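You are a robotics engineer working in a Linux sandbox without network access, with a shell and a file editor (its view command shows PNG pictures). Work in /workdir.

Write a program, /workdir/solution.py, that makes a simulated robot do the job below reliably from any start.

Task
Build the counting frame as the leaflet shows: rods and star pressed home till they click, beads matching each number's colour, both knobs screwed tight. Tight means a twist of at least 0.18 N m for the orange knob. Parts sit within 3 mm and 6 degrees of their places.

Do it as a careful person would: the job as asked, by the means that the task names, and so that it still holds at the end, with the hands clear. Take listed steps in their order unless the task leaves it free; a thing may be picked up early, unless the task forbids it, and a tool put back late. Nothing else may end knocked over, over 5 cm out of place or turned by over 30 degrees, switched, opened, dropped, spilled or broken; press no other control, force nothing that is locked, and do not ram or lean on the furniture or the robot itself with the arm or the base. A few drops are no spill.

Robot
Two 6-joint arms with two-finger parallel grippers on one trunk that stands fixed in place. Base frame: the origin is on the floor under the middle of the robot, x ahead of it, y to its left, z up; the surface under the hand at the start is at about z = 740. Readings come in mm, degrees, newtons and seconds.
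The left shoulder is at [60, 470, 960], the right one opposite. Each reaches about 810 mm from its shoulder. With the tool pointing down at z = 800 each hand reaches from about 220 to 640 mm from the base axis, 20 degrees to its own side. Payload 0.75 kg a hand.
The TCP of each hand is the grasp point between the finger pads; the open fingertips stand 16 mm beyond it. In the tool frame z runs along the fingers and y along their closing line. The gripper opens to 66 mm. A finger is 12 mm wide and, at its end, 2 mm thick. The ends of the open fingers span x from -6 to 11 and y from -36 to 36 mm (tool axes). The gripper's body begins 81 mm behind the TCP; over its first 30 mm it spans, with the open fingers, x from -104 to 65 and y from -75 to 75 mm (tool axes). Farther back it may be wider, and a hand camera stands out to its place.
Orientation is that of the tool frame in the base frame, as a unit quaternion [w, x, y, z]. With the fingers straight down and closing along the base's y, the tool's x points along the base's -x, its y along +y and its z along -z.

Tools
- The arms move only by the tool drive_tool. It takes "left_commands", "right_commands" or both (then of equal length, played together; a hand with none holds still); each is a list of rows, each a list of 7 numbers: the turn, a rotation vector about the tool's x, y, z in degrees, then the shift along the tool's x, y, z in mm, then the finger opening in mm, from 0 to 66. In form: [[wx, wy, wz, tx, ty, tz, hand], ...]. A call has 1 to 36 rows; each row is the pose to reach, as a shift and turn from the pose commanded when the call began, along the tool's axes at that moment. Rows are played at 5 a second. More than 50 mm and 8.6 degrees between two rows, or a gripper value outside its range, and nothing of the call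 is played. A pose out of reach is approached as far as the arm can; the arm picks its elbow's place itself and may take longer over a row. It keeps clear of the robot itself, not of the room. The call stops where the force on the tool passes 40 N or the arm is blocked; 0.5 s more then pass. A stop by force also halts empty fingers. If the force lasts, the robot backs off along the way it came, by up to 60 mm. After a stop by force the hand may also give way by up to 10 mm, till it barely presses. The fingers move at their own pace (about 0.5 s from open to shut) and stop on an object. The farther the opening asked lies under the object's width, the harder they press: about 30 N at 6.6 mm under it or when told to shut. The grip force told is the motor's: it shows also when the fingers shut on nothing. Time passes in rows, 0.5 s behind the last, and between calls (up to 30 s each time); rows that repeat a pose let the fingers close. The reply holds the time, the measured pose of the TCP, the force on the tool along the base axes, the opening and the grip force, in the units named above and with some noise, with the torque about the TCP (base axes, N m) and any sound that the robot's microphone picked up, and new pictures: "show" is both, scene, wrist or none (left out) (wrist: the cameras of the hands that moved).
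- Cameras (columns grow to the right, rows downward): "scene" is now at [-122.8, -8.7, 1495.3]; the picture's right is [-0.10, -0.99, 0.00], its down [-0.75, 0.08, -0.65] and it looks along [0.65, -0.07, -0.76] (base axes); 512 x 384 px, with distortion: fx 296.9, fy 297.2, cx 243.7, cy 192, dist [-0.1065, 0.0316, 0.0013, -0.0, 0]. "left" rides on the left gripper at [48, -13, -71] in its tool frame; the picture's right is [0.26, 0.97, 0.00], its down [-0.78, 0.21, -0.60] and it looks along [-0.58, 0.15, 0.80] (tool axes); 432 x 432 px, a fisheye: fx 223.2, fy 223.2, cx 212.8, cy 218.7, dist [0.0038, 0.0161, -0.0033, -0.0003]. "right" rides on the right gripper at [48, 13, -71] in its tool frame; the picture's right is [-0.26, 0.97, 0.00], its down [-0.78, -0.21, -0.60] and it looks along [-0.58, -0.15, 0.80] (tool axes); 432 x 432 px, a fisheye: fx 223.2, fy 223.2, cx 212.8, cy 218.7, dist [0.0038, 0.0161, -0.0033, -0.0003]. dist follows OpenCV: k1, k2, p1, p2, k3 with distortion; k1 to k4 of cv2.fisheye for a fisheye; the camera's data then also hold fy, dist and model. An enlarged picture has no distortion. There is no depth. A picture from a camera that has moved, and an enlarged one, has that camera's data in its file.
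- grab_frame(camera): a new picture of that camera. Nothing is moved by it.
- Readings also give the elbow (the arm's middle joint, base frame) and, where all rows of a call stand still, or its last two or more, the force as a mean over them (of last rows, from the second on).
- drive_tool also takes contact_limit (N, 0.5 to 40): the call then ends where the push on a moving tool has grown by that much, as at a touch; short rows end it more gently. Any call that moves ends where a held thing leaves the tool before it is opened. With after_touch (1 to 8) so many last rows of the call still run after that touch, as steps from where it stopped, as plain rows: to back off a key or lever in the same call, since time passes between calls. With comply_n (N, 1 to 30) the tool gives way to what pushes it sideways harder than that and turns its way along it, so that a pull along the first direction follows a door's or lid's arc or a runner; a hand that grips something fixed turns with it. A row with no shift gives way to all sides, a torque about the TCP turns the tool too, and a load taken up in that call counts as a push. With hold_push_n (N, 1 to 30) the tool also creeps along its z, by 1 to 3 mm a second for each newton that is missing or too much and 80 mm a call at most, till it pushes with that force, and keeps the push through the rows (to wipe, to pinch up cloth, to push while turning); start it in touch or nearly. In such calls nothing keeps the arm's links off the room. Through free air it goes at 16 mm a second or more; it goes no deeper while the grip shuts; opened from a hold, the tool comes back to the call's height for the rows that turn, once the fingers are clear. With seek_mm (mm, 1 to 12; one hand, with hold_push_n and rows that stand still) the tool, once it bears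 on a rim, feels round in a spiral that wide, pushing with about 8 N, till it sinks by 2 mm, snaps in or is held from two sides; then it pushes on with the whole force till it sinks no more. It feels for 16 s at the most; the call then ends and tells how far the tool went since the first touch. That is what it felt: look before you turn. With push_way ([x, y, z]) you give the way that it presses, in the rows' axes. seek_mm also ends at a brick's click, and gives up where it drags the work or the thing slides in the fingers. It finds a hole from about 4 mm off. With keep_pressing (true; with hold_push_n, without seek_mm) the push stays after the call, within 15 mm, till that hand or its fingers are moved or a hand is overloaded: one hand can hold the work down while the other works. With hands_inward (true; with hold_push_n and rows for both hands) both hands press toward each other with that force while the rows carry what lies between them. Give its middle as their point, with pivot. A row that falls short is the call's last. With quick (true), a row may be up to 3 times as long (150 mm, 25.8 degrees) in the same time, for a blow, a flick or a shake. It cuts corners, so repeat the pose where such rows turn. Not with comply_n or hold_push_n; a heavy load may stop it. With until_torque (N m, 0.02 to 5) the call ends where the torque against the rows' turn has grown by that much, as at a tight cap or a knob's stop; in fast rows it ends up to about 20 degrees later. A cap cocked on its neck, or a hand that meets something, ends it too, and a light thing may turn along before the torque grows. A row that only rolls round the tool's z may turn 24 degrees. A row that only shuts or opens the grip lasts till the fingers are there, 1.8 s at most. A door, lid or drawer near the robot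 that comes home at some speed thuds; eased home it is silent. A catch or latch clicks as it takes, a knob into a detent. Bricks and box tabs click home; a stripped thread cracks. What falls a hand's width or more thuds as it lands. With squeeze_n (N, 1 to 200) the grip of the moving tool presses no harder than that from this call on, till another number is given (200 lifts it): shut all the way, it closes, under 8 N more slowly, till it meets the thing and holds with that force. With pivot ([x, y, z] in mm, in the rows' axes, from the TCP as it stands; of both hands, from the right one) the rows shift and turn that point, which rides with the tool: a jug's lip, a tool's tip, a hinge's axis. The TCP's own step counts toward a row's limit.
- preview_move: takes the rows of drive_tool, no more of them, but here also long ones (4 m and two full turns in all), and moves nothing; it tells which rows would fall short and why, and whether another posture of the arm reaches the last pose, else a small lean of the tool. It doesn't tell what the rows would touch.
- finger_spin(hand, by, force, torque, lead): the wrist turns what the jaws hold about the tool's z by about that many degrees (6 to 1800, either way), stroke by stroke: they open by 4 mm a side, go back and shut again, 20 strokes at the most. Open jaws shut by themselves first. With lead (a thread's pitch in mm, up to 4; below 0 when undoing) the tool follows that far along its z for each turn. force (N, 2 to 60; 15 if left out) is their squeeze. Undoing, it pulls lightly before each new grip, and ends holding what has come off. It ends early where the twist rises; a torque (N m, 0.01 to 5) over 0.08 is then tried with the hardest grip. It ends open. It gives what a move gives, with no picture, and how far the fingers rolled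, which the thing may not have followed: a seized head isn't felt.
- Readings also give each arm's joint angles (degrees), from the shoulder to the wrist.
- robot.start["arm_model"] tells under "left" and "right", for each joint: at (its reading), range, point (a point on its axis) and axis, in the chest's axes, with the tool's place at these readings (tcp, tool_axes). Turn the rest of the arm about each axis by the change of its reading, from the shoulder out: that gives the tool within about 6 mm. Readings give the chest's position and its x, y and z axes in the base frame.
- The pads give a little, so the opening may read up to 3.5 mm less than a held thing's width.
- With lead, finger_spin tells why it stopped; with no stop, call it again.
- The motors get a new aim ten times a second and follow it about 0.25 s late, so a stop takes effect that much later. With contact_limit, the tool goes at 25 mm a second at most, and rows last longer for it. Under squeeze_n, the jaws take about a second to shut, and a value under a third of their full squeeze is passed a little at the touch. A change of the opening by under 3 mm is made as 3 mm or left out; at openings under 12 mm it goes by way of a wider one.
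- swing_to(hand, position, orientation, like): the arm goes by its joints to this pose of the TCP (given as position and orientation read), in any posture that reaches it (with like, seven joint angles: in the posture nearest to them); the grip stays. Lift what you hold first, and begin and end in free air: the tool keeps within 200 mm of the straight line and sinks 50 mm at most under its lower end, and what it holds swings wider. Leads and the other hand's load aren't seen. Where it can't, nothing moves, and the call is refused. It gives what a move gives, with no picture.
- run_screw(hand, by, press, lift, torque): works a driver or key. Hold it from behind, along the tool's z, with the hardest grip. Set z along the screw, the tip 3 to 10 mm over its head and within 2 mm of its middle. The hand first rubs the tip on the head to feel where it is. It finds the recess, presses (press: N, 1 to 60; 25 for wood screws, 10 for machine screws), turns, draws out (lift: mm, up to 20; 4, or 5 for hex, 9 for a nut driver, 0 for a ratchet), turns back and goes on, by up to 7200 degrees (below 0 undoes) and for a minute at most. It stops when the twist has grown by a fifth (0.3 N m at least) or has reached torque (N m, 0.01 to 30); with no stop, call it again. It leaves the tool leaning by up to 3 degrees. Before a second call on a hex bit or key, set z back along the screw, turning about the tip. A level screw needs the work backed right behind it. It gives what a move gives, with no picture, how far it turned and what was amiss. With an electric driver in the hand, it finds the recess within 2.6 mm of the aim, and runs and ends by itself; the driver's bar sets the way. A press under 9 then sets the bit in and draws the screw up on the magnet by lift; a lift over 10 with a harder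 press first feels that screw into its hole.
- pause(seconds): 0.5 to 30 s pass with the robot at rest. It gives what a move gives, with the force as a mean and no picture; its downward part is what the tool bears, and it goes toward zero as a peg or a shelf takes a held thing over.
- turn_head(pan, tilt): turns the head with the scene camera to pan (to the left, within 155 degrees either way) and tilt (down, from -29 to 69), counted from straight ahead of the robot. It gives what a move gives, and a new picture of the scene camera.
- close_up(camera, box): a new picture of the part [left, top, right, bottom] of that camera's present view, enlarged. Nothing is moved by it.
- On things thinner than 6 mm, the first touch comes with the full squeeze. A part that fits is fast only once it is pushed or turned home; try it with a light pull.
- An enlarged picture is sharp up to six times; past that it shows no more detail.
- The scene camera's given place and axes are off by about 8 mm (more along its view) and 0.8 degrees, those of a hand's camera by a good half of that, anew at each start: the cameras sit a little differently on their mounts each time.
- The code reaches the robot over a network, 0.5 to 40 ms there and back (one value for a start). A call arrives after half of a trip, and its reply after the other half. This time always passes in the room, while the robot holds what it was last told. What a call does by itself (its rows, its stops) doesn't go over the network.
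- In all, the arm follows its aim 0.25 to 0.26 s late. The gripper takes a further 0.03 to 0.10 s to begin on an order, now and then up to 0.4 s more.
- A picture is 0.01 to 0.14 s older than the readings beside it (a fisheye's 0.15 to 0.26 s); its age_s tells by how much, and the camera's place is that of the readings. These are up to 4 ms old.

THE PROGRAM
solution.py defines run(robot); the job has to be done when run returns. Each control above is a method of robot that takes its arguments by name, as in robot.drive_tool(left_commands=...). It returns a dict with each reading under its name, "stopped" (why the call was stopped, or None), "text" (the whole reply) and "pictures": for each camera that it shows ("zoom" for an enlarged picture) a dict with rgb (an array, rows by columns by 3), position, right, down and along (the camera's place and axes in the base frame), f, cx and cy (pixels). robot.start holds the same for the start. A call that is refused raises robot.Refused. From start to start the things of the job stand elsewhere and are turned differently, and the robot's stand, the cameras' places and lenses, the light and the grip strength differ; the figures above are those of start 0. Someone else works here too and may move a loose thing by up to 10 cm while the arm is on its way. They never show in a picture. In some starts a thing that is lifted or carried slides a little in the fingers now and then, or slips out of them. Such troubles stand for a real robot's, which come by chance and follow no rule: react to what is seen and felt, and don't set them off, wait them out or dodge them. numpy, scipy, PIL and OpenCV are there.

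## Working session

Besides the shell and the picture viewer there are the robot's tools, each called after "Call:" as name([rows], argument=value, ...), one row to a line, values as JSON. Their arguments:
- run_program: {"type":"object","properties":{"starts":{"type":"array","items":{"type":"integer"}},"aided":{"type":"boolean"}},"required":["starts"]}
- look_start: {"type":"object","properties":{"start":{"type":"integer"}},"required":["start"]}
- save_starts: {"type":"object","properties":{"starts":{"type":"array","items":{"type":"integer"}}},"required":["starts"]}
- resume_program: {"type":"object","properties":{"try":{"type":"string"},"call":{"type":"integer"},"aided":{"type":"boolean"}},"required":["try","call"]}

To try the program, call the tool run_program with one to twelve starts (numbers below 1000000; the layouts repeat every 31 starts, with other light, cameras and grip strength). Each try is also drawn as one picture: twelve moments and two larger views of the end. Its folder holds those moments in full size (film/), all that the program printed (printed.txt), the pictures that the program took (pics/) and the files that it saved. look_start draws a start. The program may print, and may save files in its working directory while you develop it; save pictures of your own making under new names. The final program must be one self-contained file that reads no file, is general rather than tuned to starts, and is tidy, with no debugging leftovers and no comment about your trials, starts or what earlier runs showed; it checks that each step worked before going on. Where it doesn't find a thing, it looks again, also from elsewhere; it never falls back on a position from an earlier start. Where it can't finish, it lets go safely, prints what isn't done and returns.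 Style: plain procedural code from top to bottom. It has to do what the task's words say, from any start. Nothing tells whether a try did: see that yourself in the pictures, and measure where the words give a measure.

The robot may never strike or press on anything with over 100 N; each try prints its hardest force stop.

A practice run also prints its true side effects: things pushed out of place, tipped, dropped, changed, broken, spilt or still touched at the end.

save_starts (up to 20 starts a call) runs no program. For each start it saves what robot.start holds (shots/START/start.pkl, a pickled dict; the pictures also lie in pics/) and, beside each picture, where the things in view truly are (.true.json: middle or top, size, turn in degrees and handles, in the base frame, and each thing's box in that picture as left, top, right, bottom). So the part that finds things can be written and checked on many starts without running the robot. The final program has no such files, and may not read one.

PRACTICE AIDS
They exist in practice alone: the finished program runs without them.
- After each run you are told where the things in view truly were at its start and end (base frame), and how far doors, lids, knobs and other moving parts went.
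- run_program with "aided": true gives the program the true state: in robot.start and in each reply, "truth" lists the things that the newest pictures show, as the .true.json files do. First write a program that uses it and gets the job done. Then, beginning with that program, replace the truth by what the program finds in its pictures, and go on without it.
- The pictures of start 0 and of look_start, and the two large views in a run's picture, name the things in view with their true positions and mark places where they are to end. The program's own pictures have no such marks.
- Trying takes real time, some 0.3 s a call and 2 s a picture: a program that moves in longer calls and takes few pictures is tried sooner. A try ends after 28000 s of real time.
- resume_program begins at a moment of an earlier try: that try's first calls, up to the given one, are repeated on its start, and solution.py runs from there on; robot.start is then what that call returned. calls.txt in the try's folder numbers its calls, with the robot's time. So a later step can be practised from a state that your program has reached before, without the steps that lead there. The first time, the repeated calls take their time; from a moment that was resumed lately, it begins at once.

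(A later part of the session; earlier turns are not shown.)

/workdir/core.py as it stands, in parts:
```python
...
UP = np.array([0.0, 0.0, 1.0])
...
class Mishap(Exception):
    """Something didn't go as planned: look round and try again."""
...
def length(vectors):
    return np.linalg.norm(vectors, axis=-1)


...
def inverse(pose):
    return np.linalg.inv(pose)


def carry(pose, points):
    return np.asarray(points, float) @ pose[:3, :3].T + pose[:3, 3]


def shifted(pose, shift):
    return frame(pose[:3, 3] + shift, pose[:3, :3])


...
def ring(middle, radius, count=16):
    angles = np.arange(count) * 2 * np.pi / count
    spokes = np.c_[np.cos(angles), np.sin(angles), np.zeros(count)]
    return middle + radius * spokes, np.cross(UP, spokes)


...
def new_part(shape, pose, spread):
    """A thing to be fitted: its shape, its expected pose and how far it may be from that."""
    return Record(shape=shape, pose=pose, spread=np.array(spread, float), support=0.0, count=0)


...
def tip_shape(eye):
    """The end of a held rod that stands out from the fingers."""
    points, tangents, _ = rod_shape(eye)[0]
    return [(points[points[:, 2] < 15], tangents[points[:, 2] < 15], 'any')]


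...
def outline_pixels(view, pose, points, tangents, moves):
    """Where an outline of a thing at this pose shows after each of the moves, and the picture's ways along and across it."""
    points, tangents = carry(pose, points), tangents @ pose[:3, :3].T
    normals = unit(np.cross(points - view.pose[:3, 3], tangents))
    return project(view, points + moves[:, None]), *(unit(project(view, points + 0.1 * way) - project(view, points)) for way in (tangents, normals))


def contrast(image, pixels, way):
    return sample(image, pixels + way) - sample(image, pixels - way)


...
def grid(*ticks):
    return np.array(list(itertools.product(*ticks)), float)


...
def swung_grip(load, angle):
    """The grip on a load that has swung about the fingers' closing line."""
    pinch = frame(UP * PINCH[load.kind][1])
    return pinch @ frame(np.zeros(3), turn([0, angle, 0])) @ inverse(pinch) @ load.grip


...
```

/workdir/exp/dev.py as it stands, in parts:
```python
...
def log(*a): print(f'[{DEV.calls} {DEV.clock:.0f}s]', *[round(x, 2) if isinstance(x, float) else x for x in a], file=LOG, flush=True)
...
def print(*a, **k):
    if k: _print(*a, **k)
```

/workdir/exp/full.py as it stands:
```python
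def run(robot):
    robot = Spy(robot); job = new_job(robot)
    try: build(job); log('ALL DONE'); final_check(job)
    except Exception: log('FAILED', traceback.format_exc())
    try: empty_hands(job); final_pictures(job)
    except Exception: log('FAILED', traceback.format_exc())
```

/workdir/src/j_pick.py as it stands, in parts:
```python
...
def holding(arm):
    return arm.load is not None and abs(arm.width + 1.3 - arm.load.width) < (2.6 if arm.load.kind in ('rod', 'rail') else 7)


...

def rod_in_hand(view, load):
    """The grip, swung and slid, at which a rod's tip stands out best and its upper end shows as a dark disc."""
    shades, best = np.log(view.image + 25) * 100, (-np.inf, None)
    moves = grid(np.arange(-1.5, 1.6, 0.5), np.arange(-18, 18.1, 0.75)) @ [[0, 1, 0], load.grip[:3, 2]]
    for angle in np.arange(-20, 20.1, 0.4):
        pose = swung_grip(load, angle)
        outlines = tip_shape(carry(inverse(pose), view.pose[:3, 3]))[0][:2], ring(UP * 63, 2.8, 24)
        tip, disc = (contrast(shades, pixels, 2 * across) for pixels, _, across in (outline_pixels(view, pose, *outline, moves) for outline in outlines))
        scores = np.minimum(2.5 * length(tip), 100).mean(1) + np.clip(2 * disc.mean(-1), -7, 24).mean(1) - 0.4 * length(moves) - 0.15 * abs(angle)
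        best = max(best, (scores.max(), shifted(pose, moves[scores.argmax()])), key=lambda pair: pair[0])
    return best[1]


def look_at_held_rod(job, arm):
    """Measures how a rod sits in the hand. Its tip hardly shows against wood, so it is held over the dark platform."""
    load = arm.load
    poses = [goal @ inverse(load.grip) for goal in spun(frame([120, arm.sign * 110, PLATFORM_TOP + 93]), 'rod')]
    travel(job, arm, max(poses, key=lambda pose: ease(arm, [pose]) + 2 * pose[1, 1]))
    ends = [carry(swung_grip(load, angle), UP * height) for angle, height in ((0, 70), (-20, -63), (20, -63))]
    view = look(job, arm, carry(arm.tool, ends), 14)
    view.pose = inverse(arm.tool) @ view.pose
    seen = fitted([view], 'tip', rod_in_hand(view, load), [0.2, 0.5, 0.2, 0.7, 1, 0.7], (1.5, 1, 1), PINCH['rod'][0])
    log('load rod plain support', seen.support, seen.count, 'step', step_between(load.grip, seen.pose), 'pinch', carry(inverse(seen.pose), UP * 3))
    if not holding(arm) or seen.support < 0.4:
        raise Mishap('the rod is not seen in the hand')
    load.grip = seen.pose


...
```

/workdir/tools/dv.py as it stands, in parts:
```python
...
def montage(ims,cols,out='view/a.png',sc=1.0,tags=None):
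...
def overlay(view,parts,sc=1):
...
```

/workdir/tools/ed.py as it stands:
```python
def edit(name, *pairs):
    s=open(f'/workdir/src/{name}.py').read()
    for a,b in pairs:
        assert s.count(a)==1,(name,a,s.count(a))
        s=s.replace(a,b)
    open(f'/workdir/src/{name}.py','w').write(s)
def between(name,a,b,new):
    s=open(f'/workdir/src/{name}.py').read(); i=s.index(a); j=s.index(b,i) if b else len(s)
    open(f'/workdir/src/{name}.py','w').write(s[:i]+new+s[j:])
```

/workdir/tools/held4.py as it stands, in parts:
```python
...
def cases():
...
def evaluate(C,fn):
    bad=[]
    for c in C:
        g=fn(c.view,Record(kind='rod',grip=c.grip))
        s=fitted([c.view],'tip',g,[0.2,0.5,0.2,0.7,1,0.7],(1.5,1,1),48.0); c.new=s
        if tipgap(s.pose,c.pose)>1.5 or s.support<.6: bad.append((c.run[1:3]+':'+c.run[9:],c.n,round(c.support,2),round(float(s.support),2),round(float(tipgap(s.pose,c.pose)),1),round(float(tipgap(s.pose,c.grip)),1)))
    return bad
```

```bash
cd /workdir; cat tools/dv.py; cat src/c_vision.py; cat src/f_parts.py
```

```text
import sys; sys.path.insert(0,'/workdir')
import pickle, cv2, numpy as np
from core import *
np.set_printoptions(precision=2,suppress=True,linewidth=200)
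def montage(ims,cols,out='view/a.png',sc=1.0,tags=None):
    H=max(i.shape[0] for i in ims); W=max(i.shape[1] for i in ims); t=[]
    for k,i in enumerate(ims):
        c=np.zeros((H,W,3),np.uint8); c[:i.shape[0],:i.shape[1]]=np.clip(i,0,255)
        if sc!=1: c=cv2.resize(c,None,fx=sc,fy=sc,interpolation=cv2.INTER_CUBIC if sc>1 else cv2.INTER_AREA)
        if tags: cv2.putText(c,str(tags[k]),(3,12),0,0.45,(0,0,0),3); cv2.putText(c,str(tags[k]),(3,12),0,0.45,(255,255,0),1)
        t.append(c)
    while len(t)%cols: t.append(np.zeros_like(t[0]))
    cv2.imwrite(out,np.vstack([np.hstack(t[i:i+cols]) for i in range(0,len(t),cols)])[:,:,::-1])
S14=(3,7,8,10,12,14,16,17)
def d14(s): return pickle.load(open(f'runs/014_start{s}/d.pkl','rb'))
def overlay(view,parts,sc=1):
    im=np.clip(view.image,0,255).astype(np.uint8)
    if sc!=1: im=cv2.resize(im,None,fx=sc,fy=sc,interpolation=cv2.INTER_CUBIC)
    for part in parts:
        if part is None: continue
        for P,T,k in part.shape(carry(inverse(part.pose),view.pose[:3,3])):
            if not len(P): continue
            P=carry(part.pose,P); n,d,f,sh,px=find_edges(view,P,T@part.pose[:3,:3].T,k,1.0)
            for uv,g in zip((project(view,P)+.5)*sc-.5,f&(abs(d)<2.5*np.hypot(.12,.4*px))):
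                if abs(uv).max()<3000: cv2.circle(im,tuple(np.round(uv*16).astype(int)),12,(0,255,255) if g else (255,0,255),-1,cv2.LINE_AA,4)
    return im
def job14(s):
    D=d14(s); job=Record(table=740.,empty_holes=[0,1,2,3],scene=Record(side='scene',balance=None,error=np.zeros(6),given=picture_pose(D['scene']),lens=D['scene']))
    for h in('left','right'): setattr(job,h,Record(side=h,balance=None,error=np.zeros(21),**D[h]))
    V=D['views']; V=[V[1],V[0]]+V[2:]
    views=[new_view(getattr(job,v['tag'] if v['tag'] in('left','right') else 'scene'),v['raw'],v['focal'],v['centre'],v['pose'],v['joints']) for v in V]
    T=D['truth'][0]+(D['truth'][1] or [])
    return job,views,T
def labels(view):
    im=np.clip(view.image*0.4,0,255).astype(np.uint8)
    for k,c in dict(purple=(200,0,255),blue=(0,80,255),red=(255,0,0),green=(0,255,0),orange=(255,140,0),yellow=(255,255,0)).items(): im[painted(view.image,k)]=c
    return im
def lv(run,n):
    d=pickle.load(open(f'runs/{run}/v/{n}.pkl','rb')); d['image']=cv2.imdecode(d.pop('png'),1).astype(np.float32); return Record(number=n,**d)
def lvs(run):
    import os
    return sorted(int(f[:-4]) for f in os.listdir(f'runs/{run}/v'))
def ck(run,name): return pickle.load(open(f'runs/{run}/ck_{name}.pkl','rb'))[0]
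def fits(run,name='fits'):
    out=[]
    try:
        with open(f'runs/{run}/{name}.pkl','rb') as f:
            while True: out.append(pickle.load(f))
    except (EOFError,FileNotFoundError): pass
    return out
def show(run,ns,cols=4,sc=.8):
    F=fits(run); ims=[]
    for n in ns:
        v=lv(run,n); G=sorted([f for f in F if f[0]==n],key=lambda f:-f[4]); G=list({g[1]:g for g in G[::-1]}.values()) if v.side!='scene' else G; ims.append(overlay(v,[new_part(shape_of(k),P,[1]*6) for m,k,_,P,s in G]+[new_part(lambda e,S=S:S,P,[1]*6) for m,P,S in fits(run,'frames') if m==n]))
    montage(ims,cols,sc=sc,tags=ns)
if __name__=='__main__':
    import sys; run=sys.argv[1]; a=sys.argv[2:]
    ns=[int(x) for x in a] if a and a[0].isdigit() else [n for n in lvs(run) if lv(run,n).side!='scene' and n>50][-int(a[0][1:]) if a else -12:]
    show(run,ns,min(4 if len(ns)<13 else 6,len(ns)),1.0 if len(ns)<4 else .7 if len(ns)<13 else .5); print(ns)


# ---------------------------------------------------------------- pictures

WOOD_TINT = np.array([1.0, 0.81, 0.60])
PAINTS = {'purple': (256, 322, 0.28), 'blue': (195, 256, 0.33), 'red': (338, 370, 0.52), 'green': (80, 178, 0.27),
          'orange': (10, 27, 0.72), 'yellow': (36, 60, 0.68)}


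def camera_pose(job, camera):
    """Where a camera truly is."""
    if camera is job.scene:
        return camera.given @ stepped(np.eye(4), camera.error)
    return camera.tool @ stepped(camera.mount, camera.error[15:])


def look(job, camera, points, margin=0.0):
    """An enlarged picture that takes in these points and a margin in mm round them."""
    if camera is not job.scene:
        wait(camera)
    lens, local = camera.lens, carry(inverse(camera_pose(job, camera)), np.reshape(points, (-1, 3)))
    radius = np.minimum(np.arctan2(length(local[:, :2]), local[:, 2]), 1.0)
    if lens.get('model') != 'fisheye':
        radius = np.tan(radius) * (1 + lens.get('dist', [0])[0] * np.tan(radius) ** 2 * 0.8)
    pixels = unit(local[:, :2]) * radius[:, None] * lens['f'] + [lens['cx'], lens['cy']]
    border = (margin / length(local) * lens['f'])[:, None]
    size = np.array(lens['rgb'].shape[1::-1])
    low = np.clip((pixels - border).min(0), 0, size - 24)
    high = np.clip((pixels + border).max(0), low + 24, size)
    picture = job.robot.close_up(camera=camera.side, box=[*map(int, low), *map(int, high)])['pictures']['zoom']
    joints = None
    if camera is not job.scene:
        camera.joints = joints = backward(camera, picture_pose(picture) @ inverse(camera.mount))
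        camera.tool = true_tool(camera, joints)
    return new_view(camera, picture['rgb'], picture['f'], [picture['cx'], picture['cy']], camera_pose(job, camera), joints)


def new_view(camera, rgb, focal, centre, pose, joints):
    image = cv2.GaussianBlur(rgb.astype(np.float32), (0, 0), 0.7)
    if camera.balance is None:
        camera.balance = colour_balance(image)
    return Record(camera=camera, image=image * camera.balance, focal=focal, centre=np.array(centre), pose=pose, joints=joints)


def colour_balance(image):
    """The gains that give the wood in a picture its usual tint."""
    hue, saturation, value = np.moveaxis(cv2.cvtColor(image / 255, cv2.COLOR_RGB2HSV), -1, 0)
    wood = image[(hue > 12) & (hue < 75) & (saturation > 0.15) & (value > 0.3) & (value < 0.98)]
    if len(wood) < 1000:
        return np.ones(3, np.float32)
    gains = WOOD_TINT / np.median(wood / wood[:, :1], 0)
    return (gains / gains.mean()).astype(np.float32)


def painted(colours, paint, depth=1.0):
    """Which of these colours are of this paint. Less depth admits the paler shades of a glossy flank."""
    hue, saturation, value = np.moveaxis(cv2.cvtColor(np.ascontiguousarray(colours / 255), cv2.COLOR_RGB2HSV), -1, 0)
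    low, high, least = PAINTS[paint]
    return ((hue - low) % 360 < high - low) & (saturation > least * depth) & (saturation * value > (0.3 if least > 0.6 else 0.08) * depth)


def project(view, points):
    local = carry(inverse(view.pose), points)
    return local[..., :2] / np.maximum(local[..., 2:], 1.0) * view.focal + view.centre


def in_picture(view, pixels, border=2):
    return np.all((pixels > border) & (pixels < np.array(view.image.shape[1::-1]) - 1 - border), -1)


def sample(image, pixels):
    pixels = pixels.astype(np.float32)
    return cv2.remap(image, pixels[..., 0], pixels[..., 1], cv2.INTER_LINEAR, borderMode=cv2.BORDER_REPLICATE)


def all_pixels(view):
    return np.moveaxis(np.indices(view.image.shape[:2])[::-1], 0, -1)


def on_level(view, pixels, height):
    """Where the rays through these pixels meet a level plane."""
    flat = (np.reshape(pixels, (-1, 2)) - view.centre) / view.focal
    rays = np.c_[flat, np.ones(len(flat))] @ view.pose[:3, :3].T
    return view.pose[:3, 3] + rays * ((height - view.pose[2, 3]) / np.minimum(rays[:, 2], -1e-3))[:, None]


def patches(view, mask, height, least, most):
    """The middles, on a level plane, of the patches of a mask that show so many square mm to the camera."""
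    _, _, stats, middles = cv2.connectedComponentsWithStats(mask.astype(np.uint8))
    places = on_level(view, middles[1:], height)
    local = carry(inverse(view.pose), places)
    area = stats[1:, 4] * (local[:, 2] / view.focal) ** 2 * local[:, 2] / length(local)
    return places[(area > least) & (area < most)]


# ---------------------------------------------------------------- fitting shapes to pictures
# A shape is a function of the eye's place in the thing's own frame. It gives the outlines seen from
# there as (points, tangents, kind), running counter-clockwise. The kind is a paint, 'hole', 'steel', 'wood' or 'any'.

def ring(middle, radius, count=16):
    angles = np.arange(count) * 2 * np.pi / count
    spokes = np.c_[np.cos(angles), np.sin(angles), np.zeros(count)]
    return middle + radius * spokes, np.cross(UP, spokes)


def lathe(profile, middle=(0.0, 0.0, 0.0)):
    """Points on the body that a profile of (radius, height) sweeps out round an upright axis."""
    return np.vstack([ring(np.add(middle, UP * height), radius, 48)[0] for radius, height in profile])


def silhouette(bodies, eye, spacing):
    """The outline of convex bodies taken together; each is a cloud of points."""
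    middle = np.vstack(bodies).mean(0)
    toward = unit(eye - middle)
    across = unit(np.cross(toward, [0.31, 0.57, 0.11]))

    def flat(points):
        return (points - eye) @ np.c_[across, np.cross(toward, across)] * (length(eye - middle) / ((eye - points) @ toward))[:, None]

    hulls = [body[cv2.convexHull(flat(body).astype(np.float32), returnPoints=False)[:, 0]] for body in bodies]
    rims = [np.roll(flat(hull), -1, 0) - flat(hull) for hull in hulls]
    pieces = []
    for hull, rim in zip(hulls, rims):
        run = np.append(0, np.cumsum(length(rim)))
        marks = np.arange(spacing / 2, min(run[-1], 1000), spacing)
        side = np.searchsorted(run, marks) - 1
        sides = (np.roll(hull, -1, 0) - hull)[side]
        points = hull[side] + sides * ((marks - run[side]) / length(rim)[side])[:, None]
        free = np.ones(len(points), bool)
        for other, other_rim in zip(hulls, rims):
            if other is not hull:
                outward = unit(other_rim[:, ::-1] * [1, -1])
                free &= np.sum((flat(points)[:, None] - flat(other)) * outward, -1).max(1) > 0.8
        pieces.append((points[free], unit(sides[free])))
    return tuple(map(np.vstack, zip(*pieces)))


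def find_edges(view, points, tangents, kind, reach):
    """Seeks the edge across each outline point. Gives the outward normals, how far out the edges lie,
    which were found, which are in the picture, and the size of a pixel there."""
    rays = points - view.pose[:3, 3]
    normals = unit(np.cross(rays, tangents))
    pixel = np.maximum(rays @ view.pose[:3, 2], 1.0) / view.focal
    stride = max(reach, 2.5 * np.median(pixel)) / 12
    gap = int(np.clip(np.ceil(1.2 * np.median(pixel) / stride), 1, 6))
    skirt = 2 * gap + 1
    offsets = np.arange(-12 - skirt, 13 + skirt) * stride
    across = points[:, None] + offsets[:, None] * normals[:, None]
    smear = tangents * np.maximum(pixel, 0.6 if kind == 'wood' else 0.0)[:, None]
    colours = sum(sample(view.image, project(view, across + way * smear[:, None])) for way in (-1, 0, 1)) / 3
    inner, outer = colours[:, :25], colours[:, -25:]
    rise = colours[:, skirt + gap:skirt + gap + 25] - colours[:, skirt - gap:skirt - gap + 25]
    strength = length(rise)
    if kind in PAINTS:
        fitting = painted(inner, kind, 0.65) & ~painted(outer, kind, 0.8)
    elif kind == 'hole':
        fitting = inner.sum(-1) < 0.62 * outer.sum(-1)
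    elif kind == 'steel':
        fitting = (inner[..., 0] < 1.3 * inner[..., 2] + 10) & (outer[..., 0] > 1.2 * outer[..., 2])
    else:
        fitting = (inner.sum(-1) > 150) & (inner[..., 0] > 1.12 * inner[..., 2]) | (kind == 'any')
    peak = (strength[:, 1:-1] >= strength[:, :-2]) & (strength[:, 1:-1] >= strength[:, 2:]) & fitting[:, 1:-1]
    score = np.sqrt(strength[:, 1:-1]) * peak * np.exp(-0.5 * (np.arange(-11, 12) / 11) ** 2)
    best, each = score.argmax(1) + 1, np.arange(len(points))
    before, top, after = (strength[each, best + way] for way in (-1, 0, 1))
    found = peak[each, best - 1] & (top > (5 if kind == 'wood' else 12))
    distance = (best - 12 + 0.5 * (before - after) / np.minimum(before - 2 * top + after, -1e-6)) * stride
    shown = in_picture(view, project(view, points), 4)
    return normals, np.where(found, distance, 0.0), found & shown, shown, pixel


def new_part(shape, pose, spread):
    """A thing to be fitted: its shape, its expected pose and how far it may be from that."""
    return Record(shape=shape, pose=pose, spread=np.array(spread, float), support=0.0, count=0)


def gather_edges(view, part, reach):
    """Points on the edges found for a part, with their normals and weights, and how many were sought."""
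    rows, sought = [np.zeros((0, 8))], 0
    for points, tangents, kind in part.shape(carry(inverse(part.pose), view.pose[:3, 3])):
        if not len(points):
            continue
        points = carry(part.pose, points)
        normals, distance, found, shown, pixel = find_edges(view, points, tangents @ part.pose[:3, :3].T, kind, reach)
        noise = np.hypot(0.12, 0.4 * pixel) * (1.5 if kind == 'wood' else 1.0)
        rows.append(np.c_[points, normals, distance, noise][found])
        sought += shown.sum()
    return np.vstack(rows), sought


def fit(views, part, reaches=(4.0, 2.0, 1.0)):
    """Moves a part till its outlines lie on the edges in the views, and notes how well they do."""
    expected, prior = part.pose, np.diag(part.spread ** -2.0)
    for reach in reaches:
        gathered = [gather_edges(view, part, reach) for view in views]
        edges = np.vstack([rows for rows, _ in gathered])
        normals, distance, noise = edges[:, 3:6], edges[:, 6], edges[:, 7]
        slopes = np.c_[normals, np.radians(np.cross(edges[:, :3] - part.pose[:3, 3], normals))]
        pull, step = prior @ step_between(part.pose, expected), np.zeros(6)
        for tolerance in np.geomspace(reach, reach / 8, 6):
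            weights = 1 / (1 + ((distance - slopes @ step) / np.maximum(tolerance, 1.5 * noise)) ** 2) ** 2 / (2 * noise) ** 2
            part.certainty = slopes.T @ (slopes * weights[:, None])
            step = np.linalg.solve(part.certainty + prior, slopes.T @ (weights * distance) + pull)
        part.pose = stepped(part.pose, step)
    part.count = int(np.sum(np.abs(distance - slopes @ step) < 2.5 * noise))
    part.support = part.count / max(sum(sought for _, sought in gathered), 1)
    return part


# ---------------------------------------------------------------- the loose parts
# The frame of each lies in its middle, with z along its hole or length. The rail's x runs along it,
# and the star's x toward one of its points.

HEIGHTS = {'rod': 126.0, 'rail': 12.0, 'knob': 24.0, 'star': 13.0, **dict.fromkeys(COLOURS, 18.0)}
RADII = {'rod': 4.0, 'rail': 14.0, 'knob': 14.0, 'star': 26.0, **dict.fromkeys(COLOURS, 15.0)}
PAINT_OF = {'knob': 'orange', 'star': 'yellow', **{colour: colour for colour in COLOURS}}
TRAY_FLOOR, HOLDER_FLOOR, HOLDER_TOP = 5.0, 9.0, 35.0
RAIL_HALF, PEG_HEIGHT = 135.0, 9.0
RAIL_HOLES = np.array([[along, 0.0, 6.0] for along in (-122, -75, -25, 25, 75, 122)])
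< truncated lines 279-303 >
...40, 8))]
    holes = [ring(hole, 4.45) for hole in RAIL_HOLES]
    over = [1, *np.sign(eye[[2, 2]])]
    return [(*(np.vstack(rows) * over for rows in zip(*outline)), edge) for outline, edge in ((holes, 'hole'), (sides, 'wood'))]


def rod_shape(eye):
    """The flanks of a rod and, more closely set, the rims of its ends. From near by, the end's bevel shows too."""
    points, tangents = silhouette(BODIES['rod'], eye, 0.6)
    kept = (np.abs(tangents[:, 2]) < 0.9) | (np.arange(len(points)) % 4 == 0)
    outlines = [(points[kept], tangents[kept], 'wood')]
    if eye[2] > 80 and length(eye) < 400:
        points, tangents = ring(UP * 61.8, 4.0, 28)
        near = np.sum(unit(points * [1, 1, 0]) * unit(eye - points), 1) > 0.15
        outlines += [(points[near], tangents[near], 'wood'), (*ring(UP * 63, 2.8, 24), 'wood')]
    return outlines


def tip_shape(eye):
    """The end of a held rod that stands out from the fingers."""
    points, tangents, _ = rod_shape(eye)[0]
    return [(points[points[:, 2] < 15], tangents[points[:, 2] < 15], 'any')]


def post_shape(eye):
    """The outline of a post with its stud; its frame lies in the stud's tip."""
    points, tangents = silhouette(BODIES['post'], eye, 1.0)
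    stud, shaft = points[:, 2] > -17, (points[:, 2] < -17) & (points[:, 2] > -85) & (np.arange(len(points)) % 2 == 0)
    return [(points[stud], tangents[stud], 'steel'), (points[shaft], tangents[shaft], 'wood')]


def shape_of(kind):
    if kind in PAINT_OF:
        return lambda eye: [(*silhouette(BODIES[kind], eye, 1.5), PAINT_OF[kind])]
    return {'rail': rail_shape, 'rod': rod_shape, 'tip': tip_shape, 'post': post_shape}[kind]


def outlines_of(kind, eye, hidden):
    """The outlines of a part but for what lies between the two heights that are hidden."""
    outlines = [(points, tangents, edge, (points[:, 2] < hidden[0]) | (points[:, 2] > hidden[1])) for points, tangents, edge in shape_of(kind)(eye)]
    return [(points[kept], tangents[kept], edge) for points, tangents, edge, kept in outlines]


def fitted(views, kind, pose, spread, reaches=(4.0, 2.5, 1.5, 1.0), pivot=0.0, hidden=(99, 99)):
    """A part fitted to views. Its spread holds for the point at the pivot's height."""
    def shape(eye):
        return [(points - UP * pivot, tangents, edge) for points, tangents, edge in outlines_of(kind, eye + UP * pivot, hidden)]

    part = fit(views, new_part(shape, pose @ frame(UP * pivot), spread), reaches)
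    part.kind, part.pose = kind, part.pose @ frame(-UP * pivot)
    return part


def best_of(parts):
    return max(parts, key=lambda part: part.support, default=None)


def upright(part):
    return part.pose[2, 2] > 0.75


def lying(position, heading):
    """The pose of a thing that lies on its side, with its z along the heading."""
    return frame(position, turn(UP * heading) @ turn([0, 90, 0]))


def floor_behind(job, view, point, rise):
    """The height of what a thing lies on that is seen toward this point, with its middle so far over that."""
    local = carry(inverse(job.base), on_level(view, project(view, point), job.base[2, 3] + rise)[0])
    return job.base[2, 3] if np.all(np.abs(local[:2]) < BASE_HALF[:2]) else job.table + TRAY_FLOOR


def on_its_head(view, place):
    """Whether a knob that stands about here shows its hole."""
    pose = fitted([view], 'knob', frame(place, turn([180, 0, 0])), [6, 6, 4, 1, 1, 0.1], (9, 6, 4, 2.5, 1.5, 1)).pose
    hole, neck = (np.median(sample(view.image[..., 0], project(view, carry(pose, ring(-12 * UP, radius)[0]))[None])) for radius in (2.0, 6.5))
    log('   knob hole', hole / neck)
    return hole < 0.75 * neck


def painted_parts(job, view, kind):
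    """The beads of one colour, the knobs or the star that a view shows, upright or fallen over."""
    parts = []
    for place in patches(view, painted(view.image, PAINT_OF[kind]), job.table + TRAY_FLOOR + HEIGHTS[kind] / 2, 250, 2200):
        floor = floor_behind(job, view, place, HEIGHTS[kind] / 2)
        place = on_level(view, project(view, place), floor + HEIGHTS[kind] / 2)[0]
        part = best_of(fitted([view], kind, frame(place, yaw=yaw), [6, 6, 3, 2, 2, 20 if kind == 'star' else 0.1])
                       for yaw in ((0, 18, 36, 54) if kind == 'star' else (0,)))
        if part.support < 0.8 and kind != 'star':
            place = on_level(view, project(view, place), floor + RADII[kind] - 2)[0]
            poses = [lying(place, heading) for heading in range(0, 360 if kind == 'knob' else 180, 30)]
            fallen = best_of(fitted([view], kind, pose, [6, 6, 3, 4, 4, 15]) for pose in poses)
            part = fallen if fallen.support > max(part.support + 0.15, 0.75) else part
        if part.support > 0.45:
            parts.append(part)
    return parts


def greenness(image):
    """A measure in which the rods' paler wood exceeds the other wood and the white trays."""
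    return image @ np.float32([-0.53, 1.0, -0.47]) / (image.sum(-1) + 30) * 1000


def outline_pixels(view, pose, points, tangents, moves):
    """Where an outline of a thing at this pose shows after each of the moves, and the picture's ways along and across it."""
    points, tangents = carry(pose, points), tangents @ pose[:3, :3].T
    normals = unit(np.cross(points - view.pose[:3, 3], tangents))
    return project(view, points + moves[:, None]), *(unit(project(view, points + 0.1 * way) - project(view, points)) for way in (tangents, normals))


def contrast(image, pixels, way):
    return sample(image, pixels + way) - sample(image, pixels - way)


def plainest_rod(view, poses, moves, hidden):
    """Tries a rod at each of these poses, shifted by each of the moves. Gives the pose at which its outline
    stands out best, the first pose and short moves being favoured, and how plainly it does (about 1 at best)."""
    image = cv2.GaussianBlur(view.image, (0, 0), 0.8)
    shades, tint = np.log(image + 25) * 100, cv2.GaussianBlur(greenness(image), (0, 0), 1.2)
    woody = ((image[..., 0] > 1.2 * image[..., 2]) | (image[..., 0] < 90)).astype(np.float32)
    best = (-np.inf, None, 0.0)
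    for pose in poses:
        outlines = outlines_of('rod', carry(inverse(pose), view.pose[:3, 3]), hidden)[:2]
        pixels, along, across = outline_pixels(view, pose, *map(np.vstack, zip(*[outline[:2] for outline in outlines])), moves)
        edge = length(contrast(shades, pixels, 2 * across)) - length(contrast(shades, pixels, 2 * along))
        signs = np.clip(edge / 14, -0.3, 1) + 0.6 * np.clip(contrast(tint, pixels, -4 * across) / 5, -1, 1)
        sums = np.sum((signs * sample(woody, pixels - 4 * across) - 0.25) * in_picture(view, pixels), 1)
        scores = sums - 0.15 * (length(moves) + length(step_between(poses[0], pose)[3:]))
        if scores.max() > best[0]:
            best = scores.max(), shifted(pose, moves[scores.argmax()]), sums[scores.argmax()] / len(along)
    return best[1:]


def rod_tint(view):
    """How much greener than the wood round it each pixel is, and which pixels are of wood."""
    image = cv2.GaussianBlur(view.image, (0, 0), 1.0)
    tint = greenness(image)
    woody = (image[..., 2] < 0.85 * image[..., 0]) & (image[..., 2] > 0.45 * image[..., 0]) & (image[..., 0] > 60) & (tint < 25)
    around = cv2.medianBlur(np.clip(np.where(woody, tint, 0) * 4 + 128, 0, 255).astype(np.uint8), 31) / np.float32(4) - 32
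    return np.clip(tint - around, -2, 6) * woody, woody


def rod_likeness(view, tint, woody, axis, height):
    """How much each pixel looks like the middle of a rod with this axis, at about this height."""
    pixels = all_pixels(view)
    places = on_level(view, pixels, height).reshape(*woody.shape, 3)
    along = unit(project(view, places + axis) - pixels)
    across = along[..., ::-1] * [1, -1]
    slopes = np.stack([cv2.Sobel(view.image, cv2.CV_32F, 1 - way, way) / 8 for way in (0, 1)], -1)
    edge = np.clip(length(np.sum(slopes * across[:, :, None], -1)) - length(np.sum(slopes * along[:, :, None], -1)), 0, 6).astype(np.float32)
    half = across * (RADII['rod'] * view.focal / length(places - view.pose[:3, 3]))[..., None]
    return (np.minimum(sample(edge, pixels + half), sample(edge, pixels - half)) * woody + tint).astype(np.float32)


def rods_along(view, likeness, axis, height, seen):
    """Rods with this axis whose upper end is at this height and shows for the length seen."""
    ends = on_level(view, np.argwhere(likeness > 3)[:, ::-1], height)[:30000]
    if not len(ends):
        return []
    inside, beyond = (sample(likeness, project(view, ends[:, None] + np.outer(steps, axis)))
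                      for steps in (-np.arange(1, seen, 3), np.arange(6, 24, 3)))
    scores = inside.mean(1) + 0.4 * (inside[:, :6].mean(1) - beyond.mean(1) - np.quantile(inside, 0.5, 1))
    rods = []
    while len(rods) < 6 and scores.max() > 3.0:
        end = ends[scores.argmax()]
        rods.append((scores.max(), end - axis * HEIGHTS['rod'] / 2))
        column = project(view, end + np.outer([100, -120], axis))
        scores[distance_to_segments(project(view, ends), column[:1], column[1:]) < 8 * view.focal / length(end - view.pose[:3, 3])] = 0
    return rods


def standing_rods(job, view):
    """The rods that stand upright, in the holder or beside it."""
    top = job.table + HOLDER_FLOOR + HEIGHTS['rod']
    likeness = rod_likeness(view, *rod_tint(view), UP, top - 50)
    rods = []
    for score, middle in rods_along(view, likeness, UP, top, 95):
        if len(job.holder) and length(job.holder[:, :2] - middle[:2]).min() > 40:
            middle = on_level(view, project(view, middle + UP * 63), top - HOLDER_FLOOR + 1)[0] - UP * 63
            score *= sample(newness(job, view), project(view, middle + grid([0], [0], range(-55, 60, 5)))[None]).mean()
        rods.append(fitted([view], 'rod', frame(middle), [4, 4, 0.5, 1, 1, 0.1], (2, 1.5), 60.0, (-70, -35)))
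        rods[-1].support *= min(score / 8, 1.0)
    return [rod for rod in rods if rod.support > 0.35 and rod.pose[0, 3] > 330]


def newness(job, view):
    """How much each pixel differs, from 0 to 1, from what the head's camera saw before the building began."""
    if view.camera is not job.scene or not job.earlier:
        return np.ones(view.image.shape[:2], np.float32)
    old = min(job.earlier, key=lambda old: length(old.centre / old.focal - view.centre / view.focal))
    change = length(view.image - sample(old.image, (all_pixels(view) - view.centre) * old.focal / view.focal + old.centre))
    return np.clip(cv2.blur(change, (5, 5)) / 12 - 0.8, 0, 1)


def fallen_rods(job, view):
    """Rods that lie on their side, as new strips of paler wood between two edges. Their support is how clearly that shows."""
    tint, woody = rod_tint(view)
    layers, height = np.dstack([view.image, tint, woody, newness(job, view)]).astype(np.float32), job.table + RADII['rod'] + 1
    middle, ticks, found = on_level(view, np.array(woody.shape[::-1]) / 2, height)[0], np.arange(-300, 300, 1.5), []
    for heading in range(0, 180, 3):
        places = middle + ticks[:, None, None] * level(heading) + ticks[:, None] * level(heading + 90)
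        pixels = project(view, places)
        chart = np.dstack([sample(layers[..., :3], pixels), sample(layers[..., 3:], pixels)])
        along, across = (length(np.gradient(chart[..., :3], axis=axis)) for axis in (0, 1))
        edge = cv2.dilate(np.clip(across - along, 0, 12), np.ones((1, 2)))
        likeness = (np.minimum(np.roll(edge, 3, 1), np.roll(edge, -3, 1)) / 2 * chart[..., 4] + chart[..., 3]) * chart[..., 5] * in_picture(view, pixels)
        thirds = [np.roll(cv2.blur(likeness.astype(np.float32), (1, 27)), shift, 0) for shift in (-28, 0, 28, -58, 58)]
        scores = (np.mean(thirds[:3], 0) + np.min(thirds[:3], 0)) / 2 - 0.2 * np.maximum(*thirds[3:])
        peaks = (scores == cv2.dilate(scores, np.ones((41, 9)))) & (scores > 2)
        found += [(score, place, heading) for score, place in zip(scores[peaks], places[peaks])]
    rods, strips = [], []
    for score, place, heading in sorted(found, key=lambda peak: -peak[0]):
        strip = place + np.outer([-70, 70, -25, 25], level(heading))
        if all(distance_to_segments(strip[2:], other[:1], other[1:2]).max() > 12 for other in strips):
            strips.append(strip)
            for floor in {floor_behind(job, view, point, 4.0) for point in strip[2:]}:
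                pose = lying(on_level(view, project(view, place), floor + 2.5)[0], heading)
                rods.append(Record(kind='rod', pose=pose, support=score / 10, count=40))
    return rods


def peg_shows(view, pose):
    """Whether the outline of the peg stands out on the rail's z side."""
    eye, moves = carry(inverse(pose), view.pose[:3, 3]), grid(*[np.linspace(-1.5, 1.5, 7)] * 2, [0]) @ pose[:3, :3].T
    pixels, *ways = outline_pixels(view, pose, *silhouette(BODIES['peg'], eye, 0.8), moves)
    shades = np.log(view.image.sum(-1) + 75) * 100
    along, across = (np.minimum(np.abs(contrast(shades, pixels, way * 0.7 * view.focal / length(eye))), 15) for way in ways)
    log('peg', (across - along).mean(1).max())
    return (across - along).mean(1).max() > 2.1


def dark_spots(job, view):
    """What may be holes in wood that lies on the table."""
    grey, height = view.image.sum(-1), job.table + 20
    size = int(14 * view.focal / length(on_level(view, view.centre, height)[0] - view.pose[:3, 3])) | 1
    around = cv2.morphologyEx(grey, cv2.MORPH_CLOSE, cv2.getStructuringElement(cv2.MORPH_ELLIPSE, (size, size)))
    return patches(view, (grey < 0.66 * around) & (view.image[..., 0] >= view.image[..., 2]) & (around > 150), height, 6, 90)[:80]


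def rails_in_views(job, views):
    """The rail as found by the row of its holes, which is longer than that of the rods' holder."""
    spots, guesses = np.vstack([dark_spots(job, view) for view in views]), []
    for one, other in spots[np.argwhere(np.triu(np.abs(length(spots[:, None] - spots) - 50) < 5))]:
        misses = length(((one + other) / 2 + np.outer(RAIL_HOLES[:, 0] / 50, other - one))[:, None] - spots).min(1)
        matched = RAIL_HOLES[misses < 5 + np.abs(RAIL_HOLES[:, 0]) / 30, 0]
        if len(matched) >= 4 and np.ptp(matched) > 180:
            guesses.append(Record(pose=frame((one + other) / 2, yaw=bearing(other - one)), support=54 - np.minimum(misses, 9).sum(), count=1))
    rails = [fitted([view for view in views if in_picture(view, project(view, carry(guess.pose, RAIL_HOLES))).any()], 'rail',
                    guess.pose @ frame(np.zeros(3), turn([roll, 0, 0])) @ frame(-6 * UP), [10, 10, 4, 12, 12, 4], (6, 4, 3, 2, 1.5))
             for guess in distinct(guesses)[:3] for roll in (0, -25, 25, -50, 50, -85, 85)]
    for rail in rails:
        holes = on_level(views[0], project(views[0], carry(rail.pose, RAIL_HOLES)), spots[0, 2])
        rail.support *= np.mean(length(holes[:, None] - spots).min(1) < 3) ** 1.5 * (1 - abs(rail.pose[2, 1]) / 4)
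    return [rail for rail in rails if rail.support > 0.25 and rail.count > 40]
```

```bash
cd /workdir; cat > /tmp/m2.py <<'EOF'
import sys; sys.path.insert(0,'/workdir/tools')
from held4 import *
C=cases(); N={(r,n):(p,s) for r,n,p,s in pickle.load(open('/tmp/h4.pkl','rb'))}
sel=[c for c in C if (c.run,c.n) in [('048_start35',167),('048_start35',189),('047_start13',239),('047_start13',256)]]+[c for c in C if c.run=='048_start41'][:4]
ims=[]
for c in sel:
    ims.append(overlay(c.view,[new_part(tip_shape,c.pose,[1]*6)]))
for c in sel:
    ims.append(overlay(c.view,[new_part(tip_shape,N[c.run,c.n][0],[1]*6)]))
montage(ims,8,sc=.5,tags=[f'{c.run[9:]} {c.n}' for c in sel]*2)
print(ims[0].shape)
EOF
python3 /tmp/m2.py
```

```text
(432, 432, 3)
```

View /workdir/view/a.png

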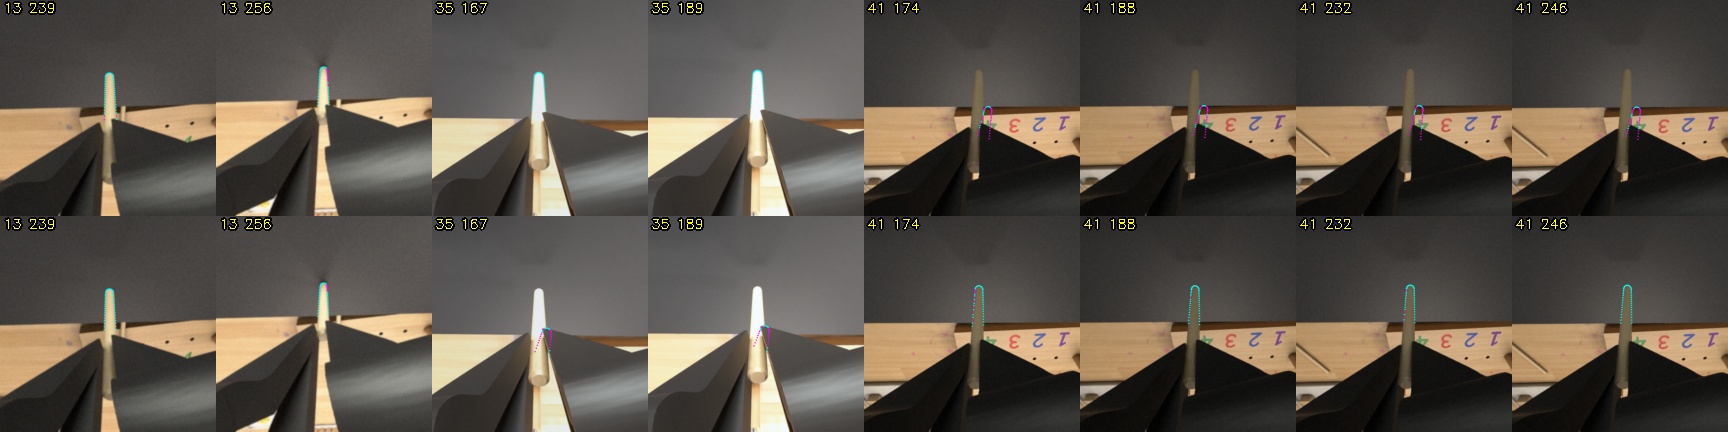

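```bash
cd /workdir; cat > /tmp/m.py <<'EOF'
import sys; sys.path.insert(0,'/workdir/tools')
from held4 import *
C=[c for c in cases() if c.run!='045_start8']; print(len(C))
def new(view, load):
    shades, best = np.log(view.image + 25) * 100, (-np.inf, None)
    moves = grid(np.arange(-1.5, 1.6, 0.5), np.arange(-18, 18.1, 0.75)) @ [[0, 1, 0], load.grip[:3, 2]]
    for angle in np.arange(-20, 20.1, 0.4):
        pose = swung_grip(load, angle)
        points, tangents, _ = tip_shape(carry(inverse(pose), view.pose[:3, 3]))[0]
        tip, disc = (contrast(shades, pixels, 2 * across) for pixels, _, across in (outline_pixels(view, pose, *outline, moves) for outline in ((points, tangents), ring(UP * 63, 2.8, 24))))
        edge = np.minimum(2.5 * length(tip), 50) + np.clip(np.maximum(4 * (tip[..., 2] - tip[..., 0]), -tip[..., 0]), -50, 50)
        sides = [edge[:, side].mean(1) if side.any() else np.zeros(len(moves)) for side in (tangents[:, 2] > 0.9, tangents[:, 2] < -0.9, np.abs(tangents[:, 2]) <= 0.9)]
        scores = (np.mean(sides, 0) + np.min(sides, 0)) / 2 + np.clip(2 * disc.mean(-1), -7, 24).mean(1) - 0.4 * length(moves) - 0.15 * abs(angle)
        best = max(best, (scores.max(), shifted(pose, moves[scores.argmax()])), key=lambda pair: pair[0])
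    return best[1]
for b in evaluate(C,new): print(b)
pickle.dump([(c.run,c.n,c.new.pose,c.new.support) for c in C],open('/tmp/h4.pkl','wb'))
print(np.sort([c.new.support for c in C])[:20])
EOF
time python3 /tmp/m.py
```

```text
171
('47:13', 239, 0.94, 1.0, 7.8, 5.7)
('48:41', 174, 0.32, 0.82, 38.1, 4.4)
('48:41', 188, 0.32, 0.72, 35.6, 7.5)
('48:41', 232, 0.31, 0.88, 36.6, 0.8)
('48:41', 246, 0.3, 1.0, 37.9, 0.9)
('48:41', 290, 0.33, 0.86, 36.2, 7.0)
('48:41', 304, 0.4, 0.87, 38.2, 7.0)
('48:41', 315, 0.73, 0.67, 1.8, 35.0)
('48:41', 425, 0.35, 1.0, 36.1, 1.0)
('48:41', 516, 0.26, 0.93, 35.9, 1.4)
('48:41', 530, 0.26, 0.88, 35.9, 1.3)
[0.67 0.69 0.72 0.74 0.75 0.77 0.78 0.82 0.82 0.86 0.87 0.88 0.88 0.88 0.9  0.9  0.92 0.93 0.93 0.93]
real	0m36.027s
user	0m36.055s
sys	0m0.168s
```

```bash
cd /workdir; cat > /tmp/e.py <<'EOF'
import sys; sys.path.insert(0,'/workdir/tools')
from ed import *
between('j_pick','def rod_in_hand(view, load):','def look_at_held_rod','''def rod_in_hand(view, load):
    """The grip, swung and slid, at which both flanks and the end of a rod's tip stand out best, being warmer or
    brighter than the ground, and its upper end shows as a dark disc."""
    shades, best = np.log(view.image + 25) * 100, (-np.inf, None)
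    moves = grid(np.arange(-1.5, 1.6, 0.5), np.arange(-18, 18.1, 0.75)) @ [[0, 1, 0], load.grip[:3, 2]]
    for angle in np.arange(-20, 20.1, 0.4):
        pose = swung_grip(load, angle)
        outlines = tip_shape(carry(inverse(pose), view.pose[:3, 3]))[0][:2], ring(UP * 63, 2.8, 24)
        tip, disc = (contrast(shades, pixels, 2 * across) for pixels, _, across in (outline_pixels(view, pose, *outline, moves) for outline in outlines))
        edge = np.minimum(2.5 * length(tip), 50) + np.clip(np.maximum(4 * (tip[..., 2] - tip[..., 0]), -tip[..., 0]), -50, 50)
        pieces = np.digitize(outlines[0][1][:, 2], [-0.9, 0.9])
        marks = [edge[:, pieces == piece].sum(1) / max(np.sum(pieces == piece), 1) for piece in range(3)]
        scores = (np.mean(marks, 0) + np.min(marks, 0)) / 2 + np.clip(2 * disc.mean(-1), -7, 24).mean(1) - 0.4 * length(moves) - 0.15 * abs(angle)
        best = max(best, (scores.max(), shifted(pose, moves[scores.argmax()])), key=lambda pair: pair[0])
    return best[1]


''')
edit('j_pick',("if not holding(arm) or seen.support < 0.4:\n        raise Mishap('the rod is not seen","if not holding(arm) or seen.support < 0.5:\n        raise Mishap('the rod is not seen"))
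EOF
cat tools/ed.py; python3 /tmp/e.py; sed -n '/^def rod_in_hand/,/^def look_at_load/p' src/j_pick.py; ./build.sh exp/full.py; cat > /tmp/m3.py <<'EOF'
import sys; sys.path.insert(0,'/workdir/tools')
from held4 import *
C=[c for c in cases() if c.run!='045_start8']; print(len(C))
for b in evaluate(C,core.rod_in_hand): print(b)
EOF
python3 /tmp/m3.py
```

```text
def edit(name, *pairs):
    s=open(f'/workdir/src/{name}.py').read()
    for a,b in pairs:
        assert s.count(a)==1,(name,a,s.count(a))
        s=s.replace(a,b)
    open(f'/workdir/src/{name}.py','w').write(s)
def between(name,a,b,new):
    s=open(f'/workdir/src/{name}.py').read(); i=s.index(a); j=s.index(b,i) if b else len(s)
    open(f'/workdir/src/{name}.py','w').write(s[:i]+new+s[j:])
def rod_in_hand(view, load):
    """The grip, swung and slid, at which both flanks and the end of a rod's tip stand out best, being warmer or
    brighter than the ground, and its upper end shows as a dark disc."""
    shades, best = np.log(view.image + 25) * 100, (-np.inf, None)
    moves = grid(np.arange(-1.5, 1.6, 0.5), np.arange(-18, 18.1, 0.75)) @ [[0, 1, 0], load.grip[:3, 2]]
    for angle in np.arange(-20, 20.1, 0.4):
        pose = swung_grip(load, angle)
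        outlines = tip_shape(carry(inverse(pose), view.pose[:3, 3]))[0][:2], ring(UP * 63, 2.8, 24)
        tip, disc = (contrast(shades, pixels, 2 * across) for pixels, _, across in (outline_pixels(view, pose, *outline, moves) for outline in outlines))
        edge = np.minimum(2.5 * length(tip), 50) + np.clip(np.maximum(4 * (tip[..., 2] - tip[..., 0]), -tip[..., 0]), -50, 50)
        pieces = np.digitize(outlines[0][1][:, 2], [-0.9, 0.9])
        marks = [edge[:, pieces == piece].sum(1) / max(np.sum(pieces == piece), 1) for piece in range(3)]
        scores = (np.mean(marks, 0) + np.min(marks, 0)) / 2 + np.clip(2 * disc.mean(-1), -7, 24).mean(1) - 0.4 * length(moves) - 0.15 * abs(angle)
        best = max(best, (scores.max(), shifted(pose, moves[scores.argmax()])), key=lambda pair: pair[0])
    return best[1]


def look_at_held_rod(job, arm):
    """Measures how a rod sits in the hand. Its tip hardly shows against wood, so it is held over the dark platform."""
    load = arm.load
    poses = [goal @ inverse(load.grip) for goal in spun(frame([120, arm.sign * 110, PLATFORM_TOP + 93]), 'rod')]
    travel(job, arm, max(poses, key=lambda pose: ease(arm, [pose]) + 2 * pose[1, 1]))
    ends = [carry(swung_grip(load, angle), UP * height) for angle, height in ((0, 70), (-20, -63), (20, -63))]
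    view = look(job, arm, carry(arm.tool, ends), 14)
    view.pose = inverse(arm.tool) @ view.pose
    seen = fitted([view], 'tip', rod_in_hand(view, load), [0.2, 0.5, 0.2, 0.7, 1, 0.7], (1.5, 1, 1), PINCH['rod'][0])
    log('load rod plain support', seen.support, seen.count, 'step', step_between(load.grip, seen.pose), 'pinch', carry(inverse(seen.pose), UP * 3))
    if not holding(arm) or seen.support < 0.5:
        raise Mishap('the rod is not seen in the hand')
    load.grip = seen.pose


def look_at_load(job, arm):
171
('47:13', 239, 0.94, 1.0, 7.8, 5.7)
('48:41', 174, 0.32, 0.82, 38.1, 4.4)
('48:41', 188, 0.32, 0.72, 35.6, 7.5)
('48:41', 232, 0.31, 0.88, 36.6, 0.8)
('48:41', 246, 0.3, 1.0, 37.9, 0.9)
('48:41', 290, 0.33, 0.86, 36.2, 7.0)
('48:41', 304, 0.4, 0.87, 38.2, 7.0)
('48:41', 315, 0.73, 0.67, 1.8, 35.0)
('48:41', 425, 0.35, 1.0, 36.1, 1.0)
('48:41', 516, 0.26, 0.93, 35.9, 1.4)
('48:41', 530, 0.26, 0.88, 35.9, 1.3)
```

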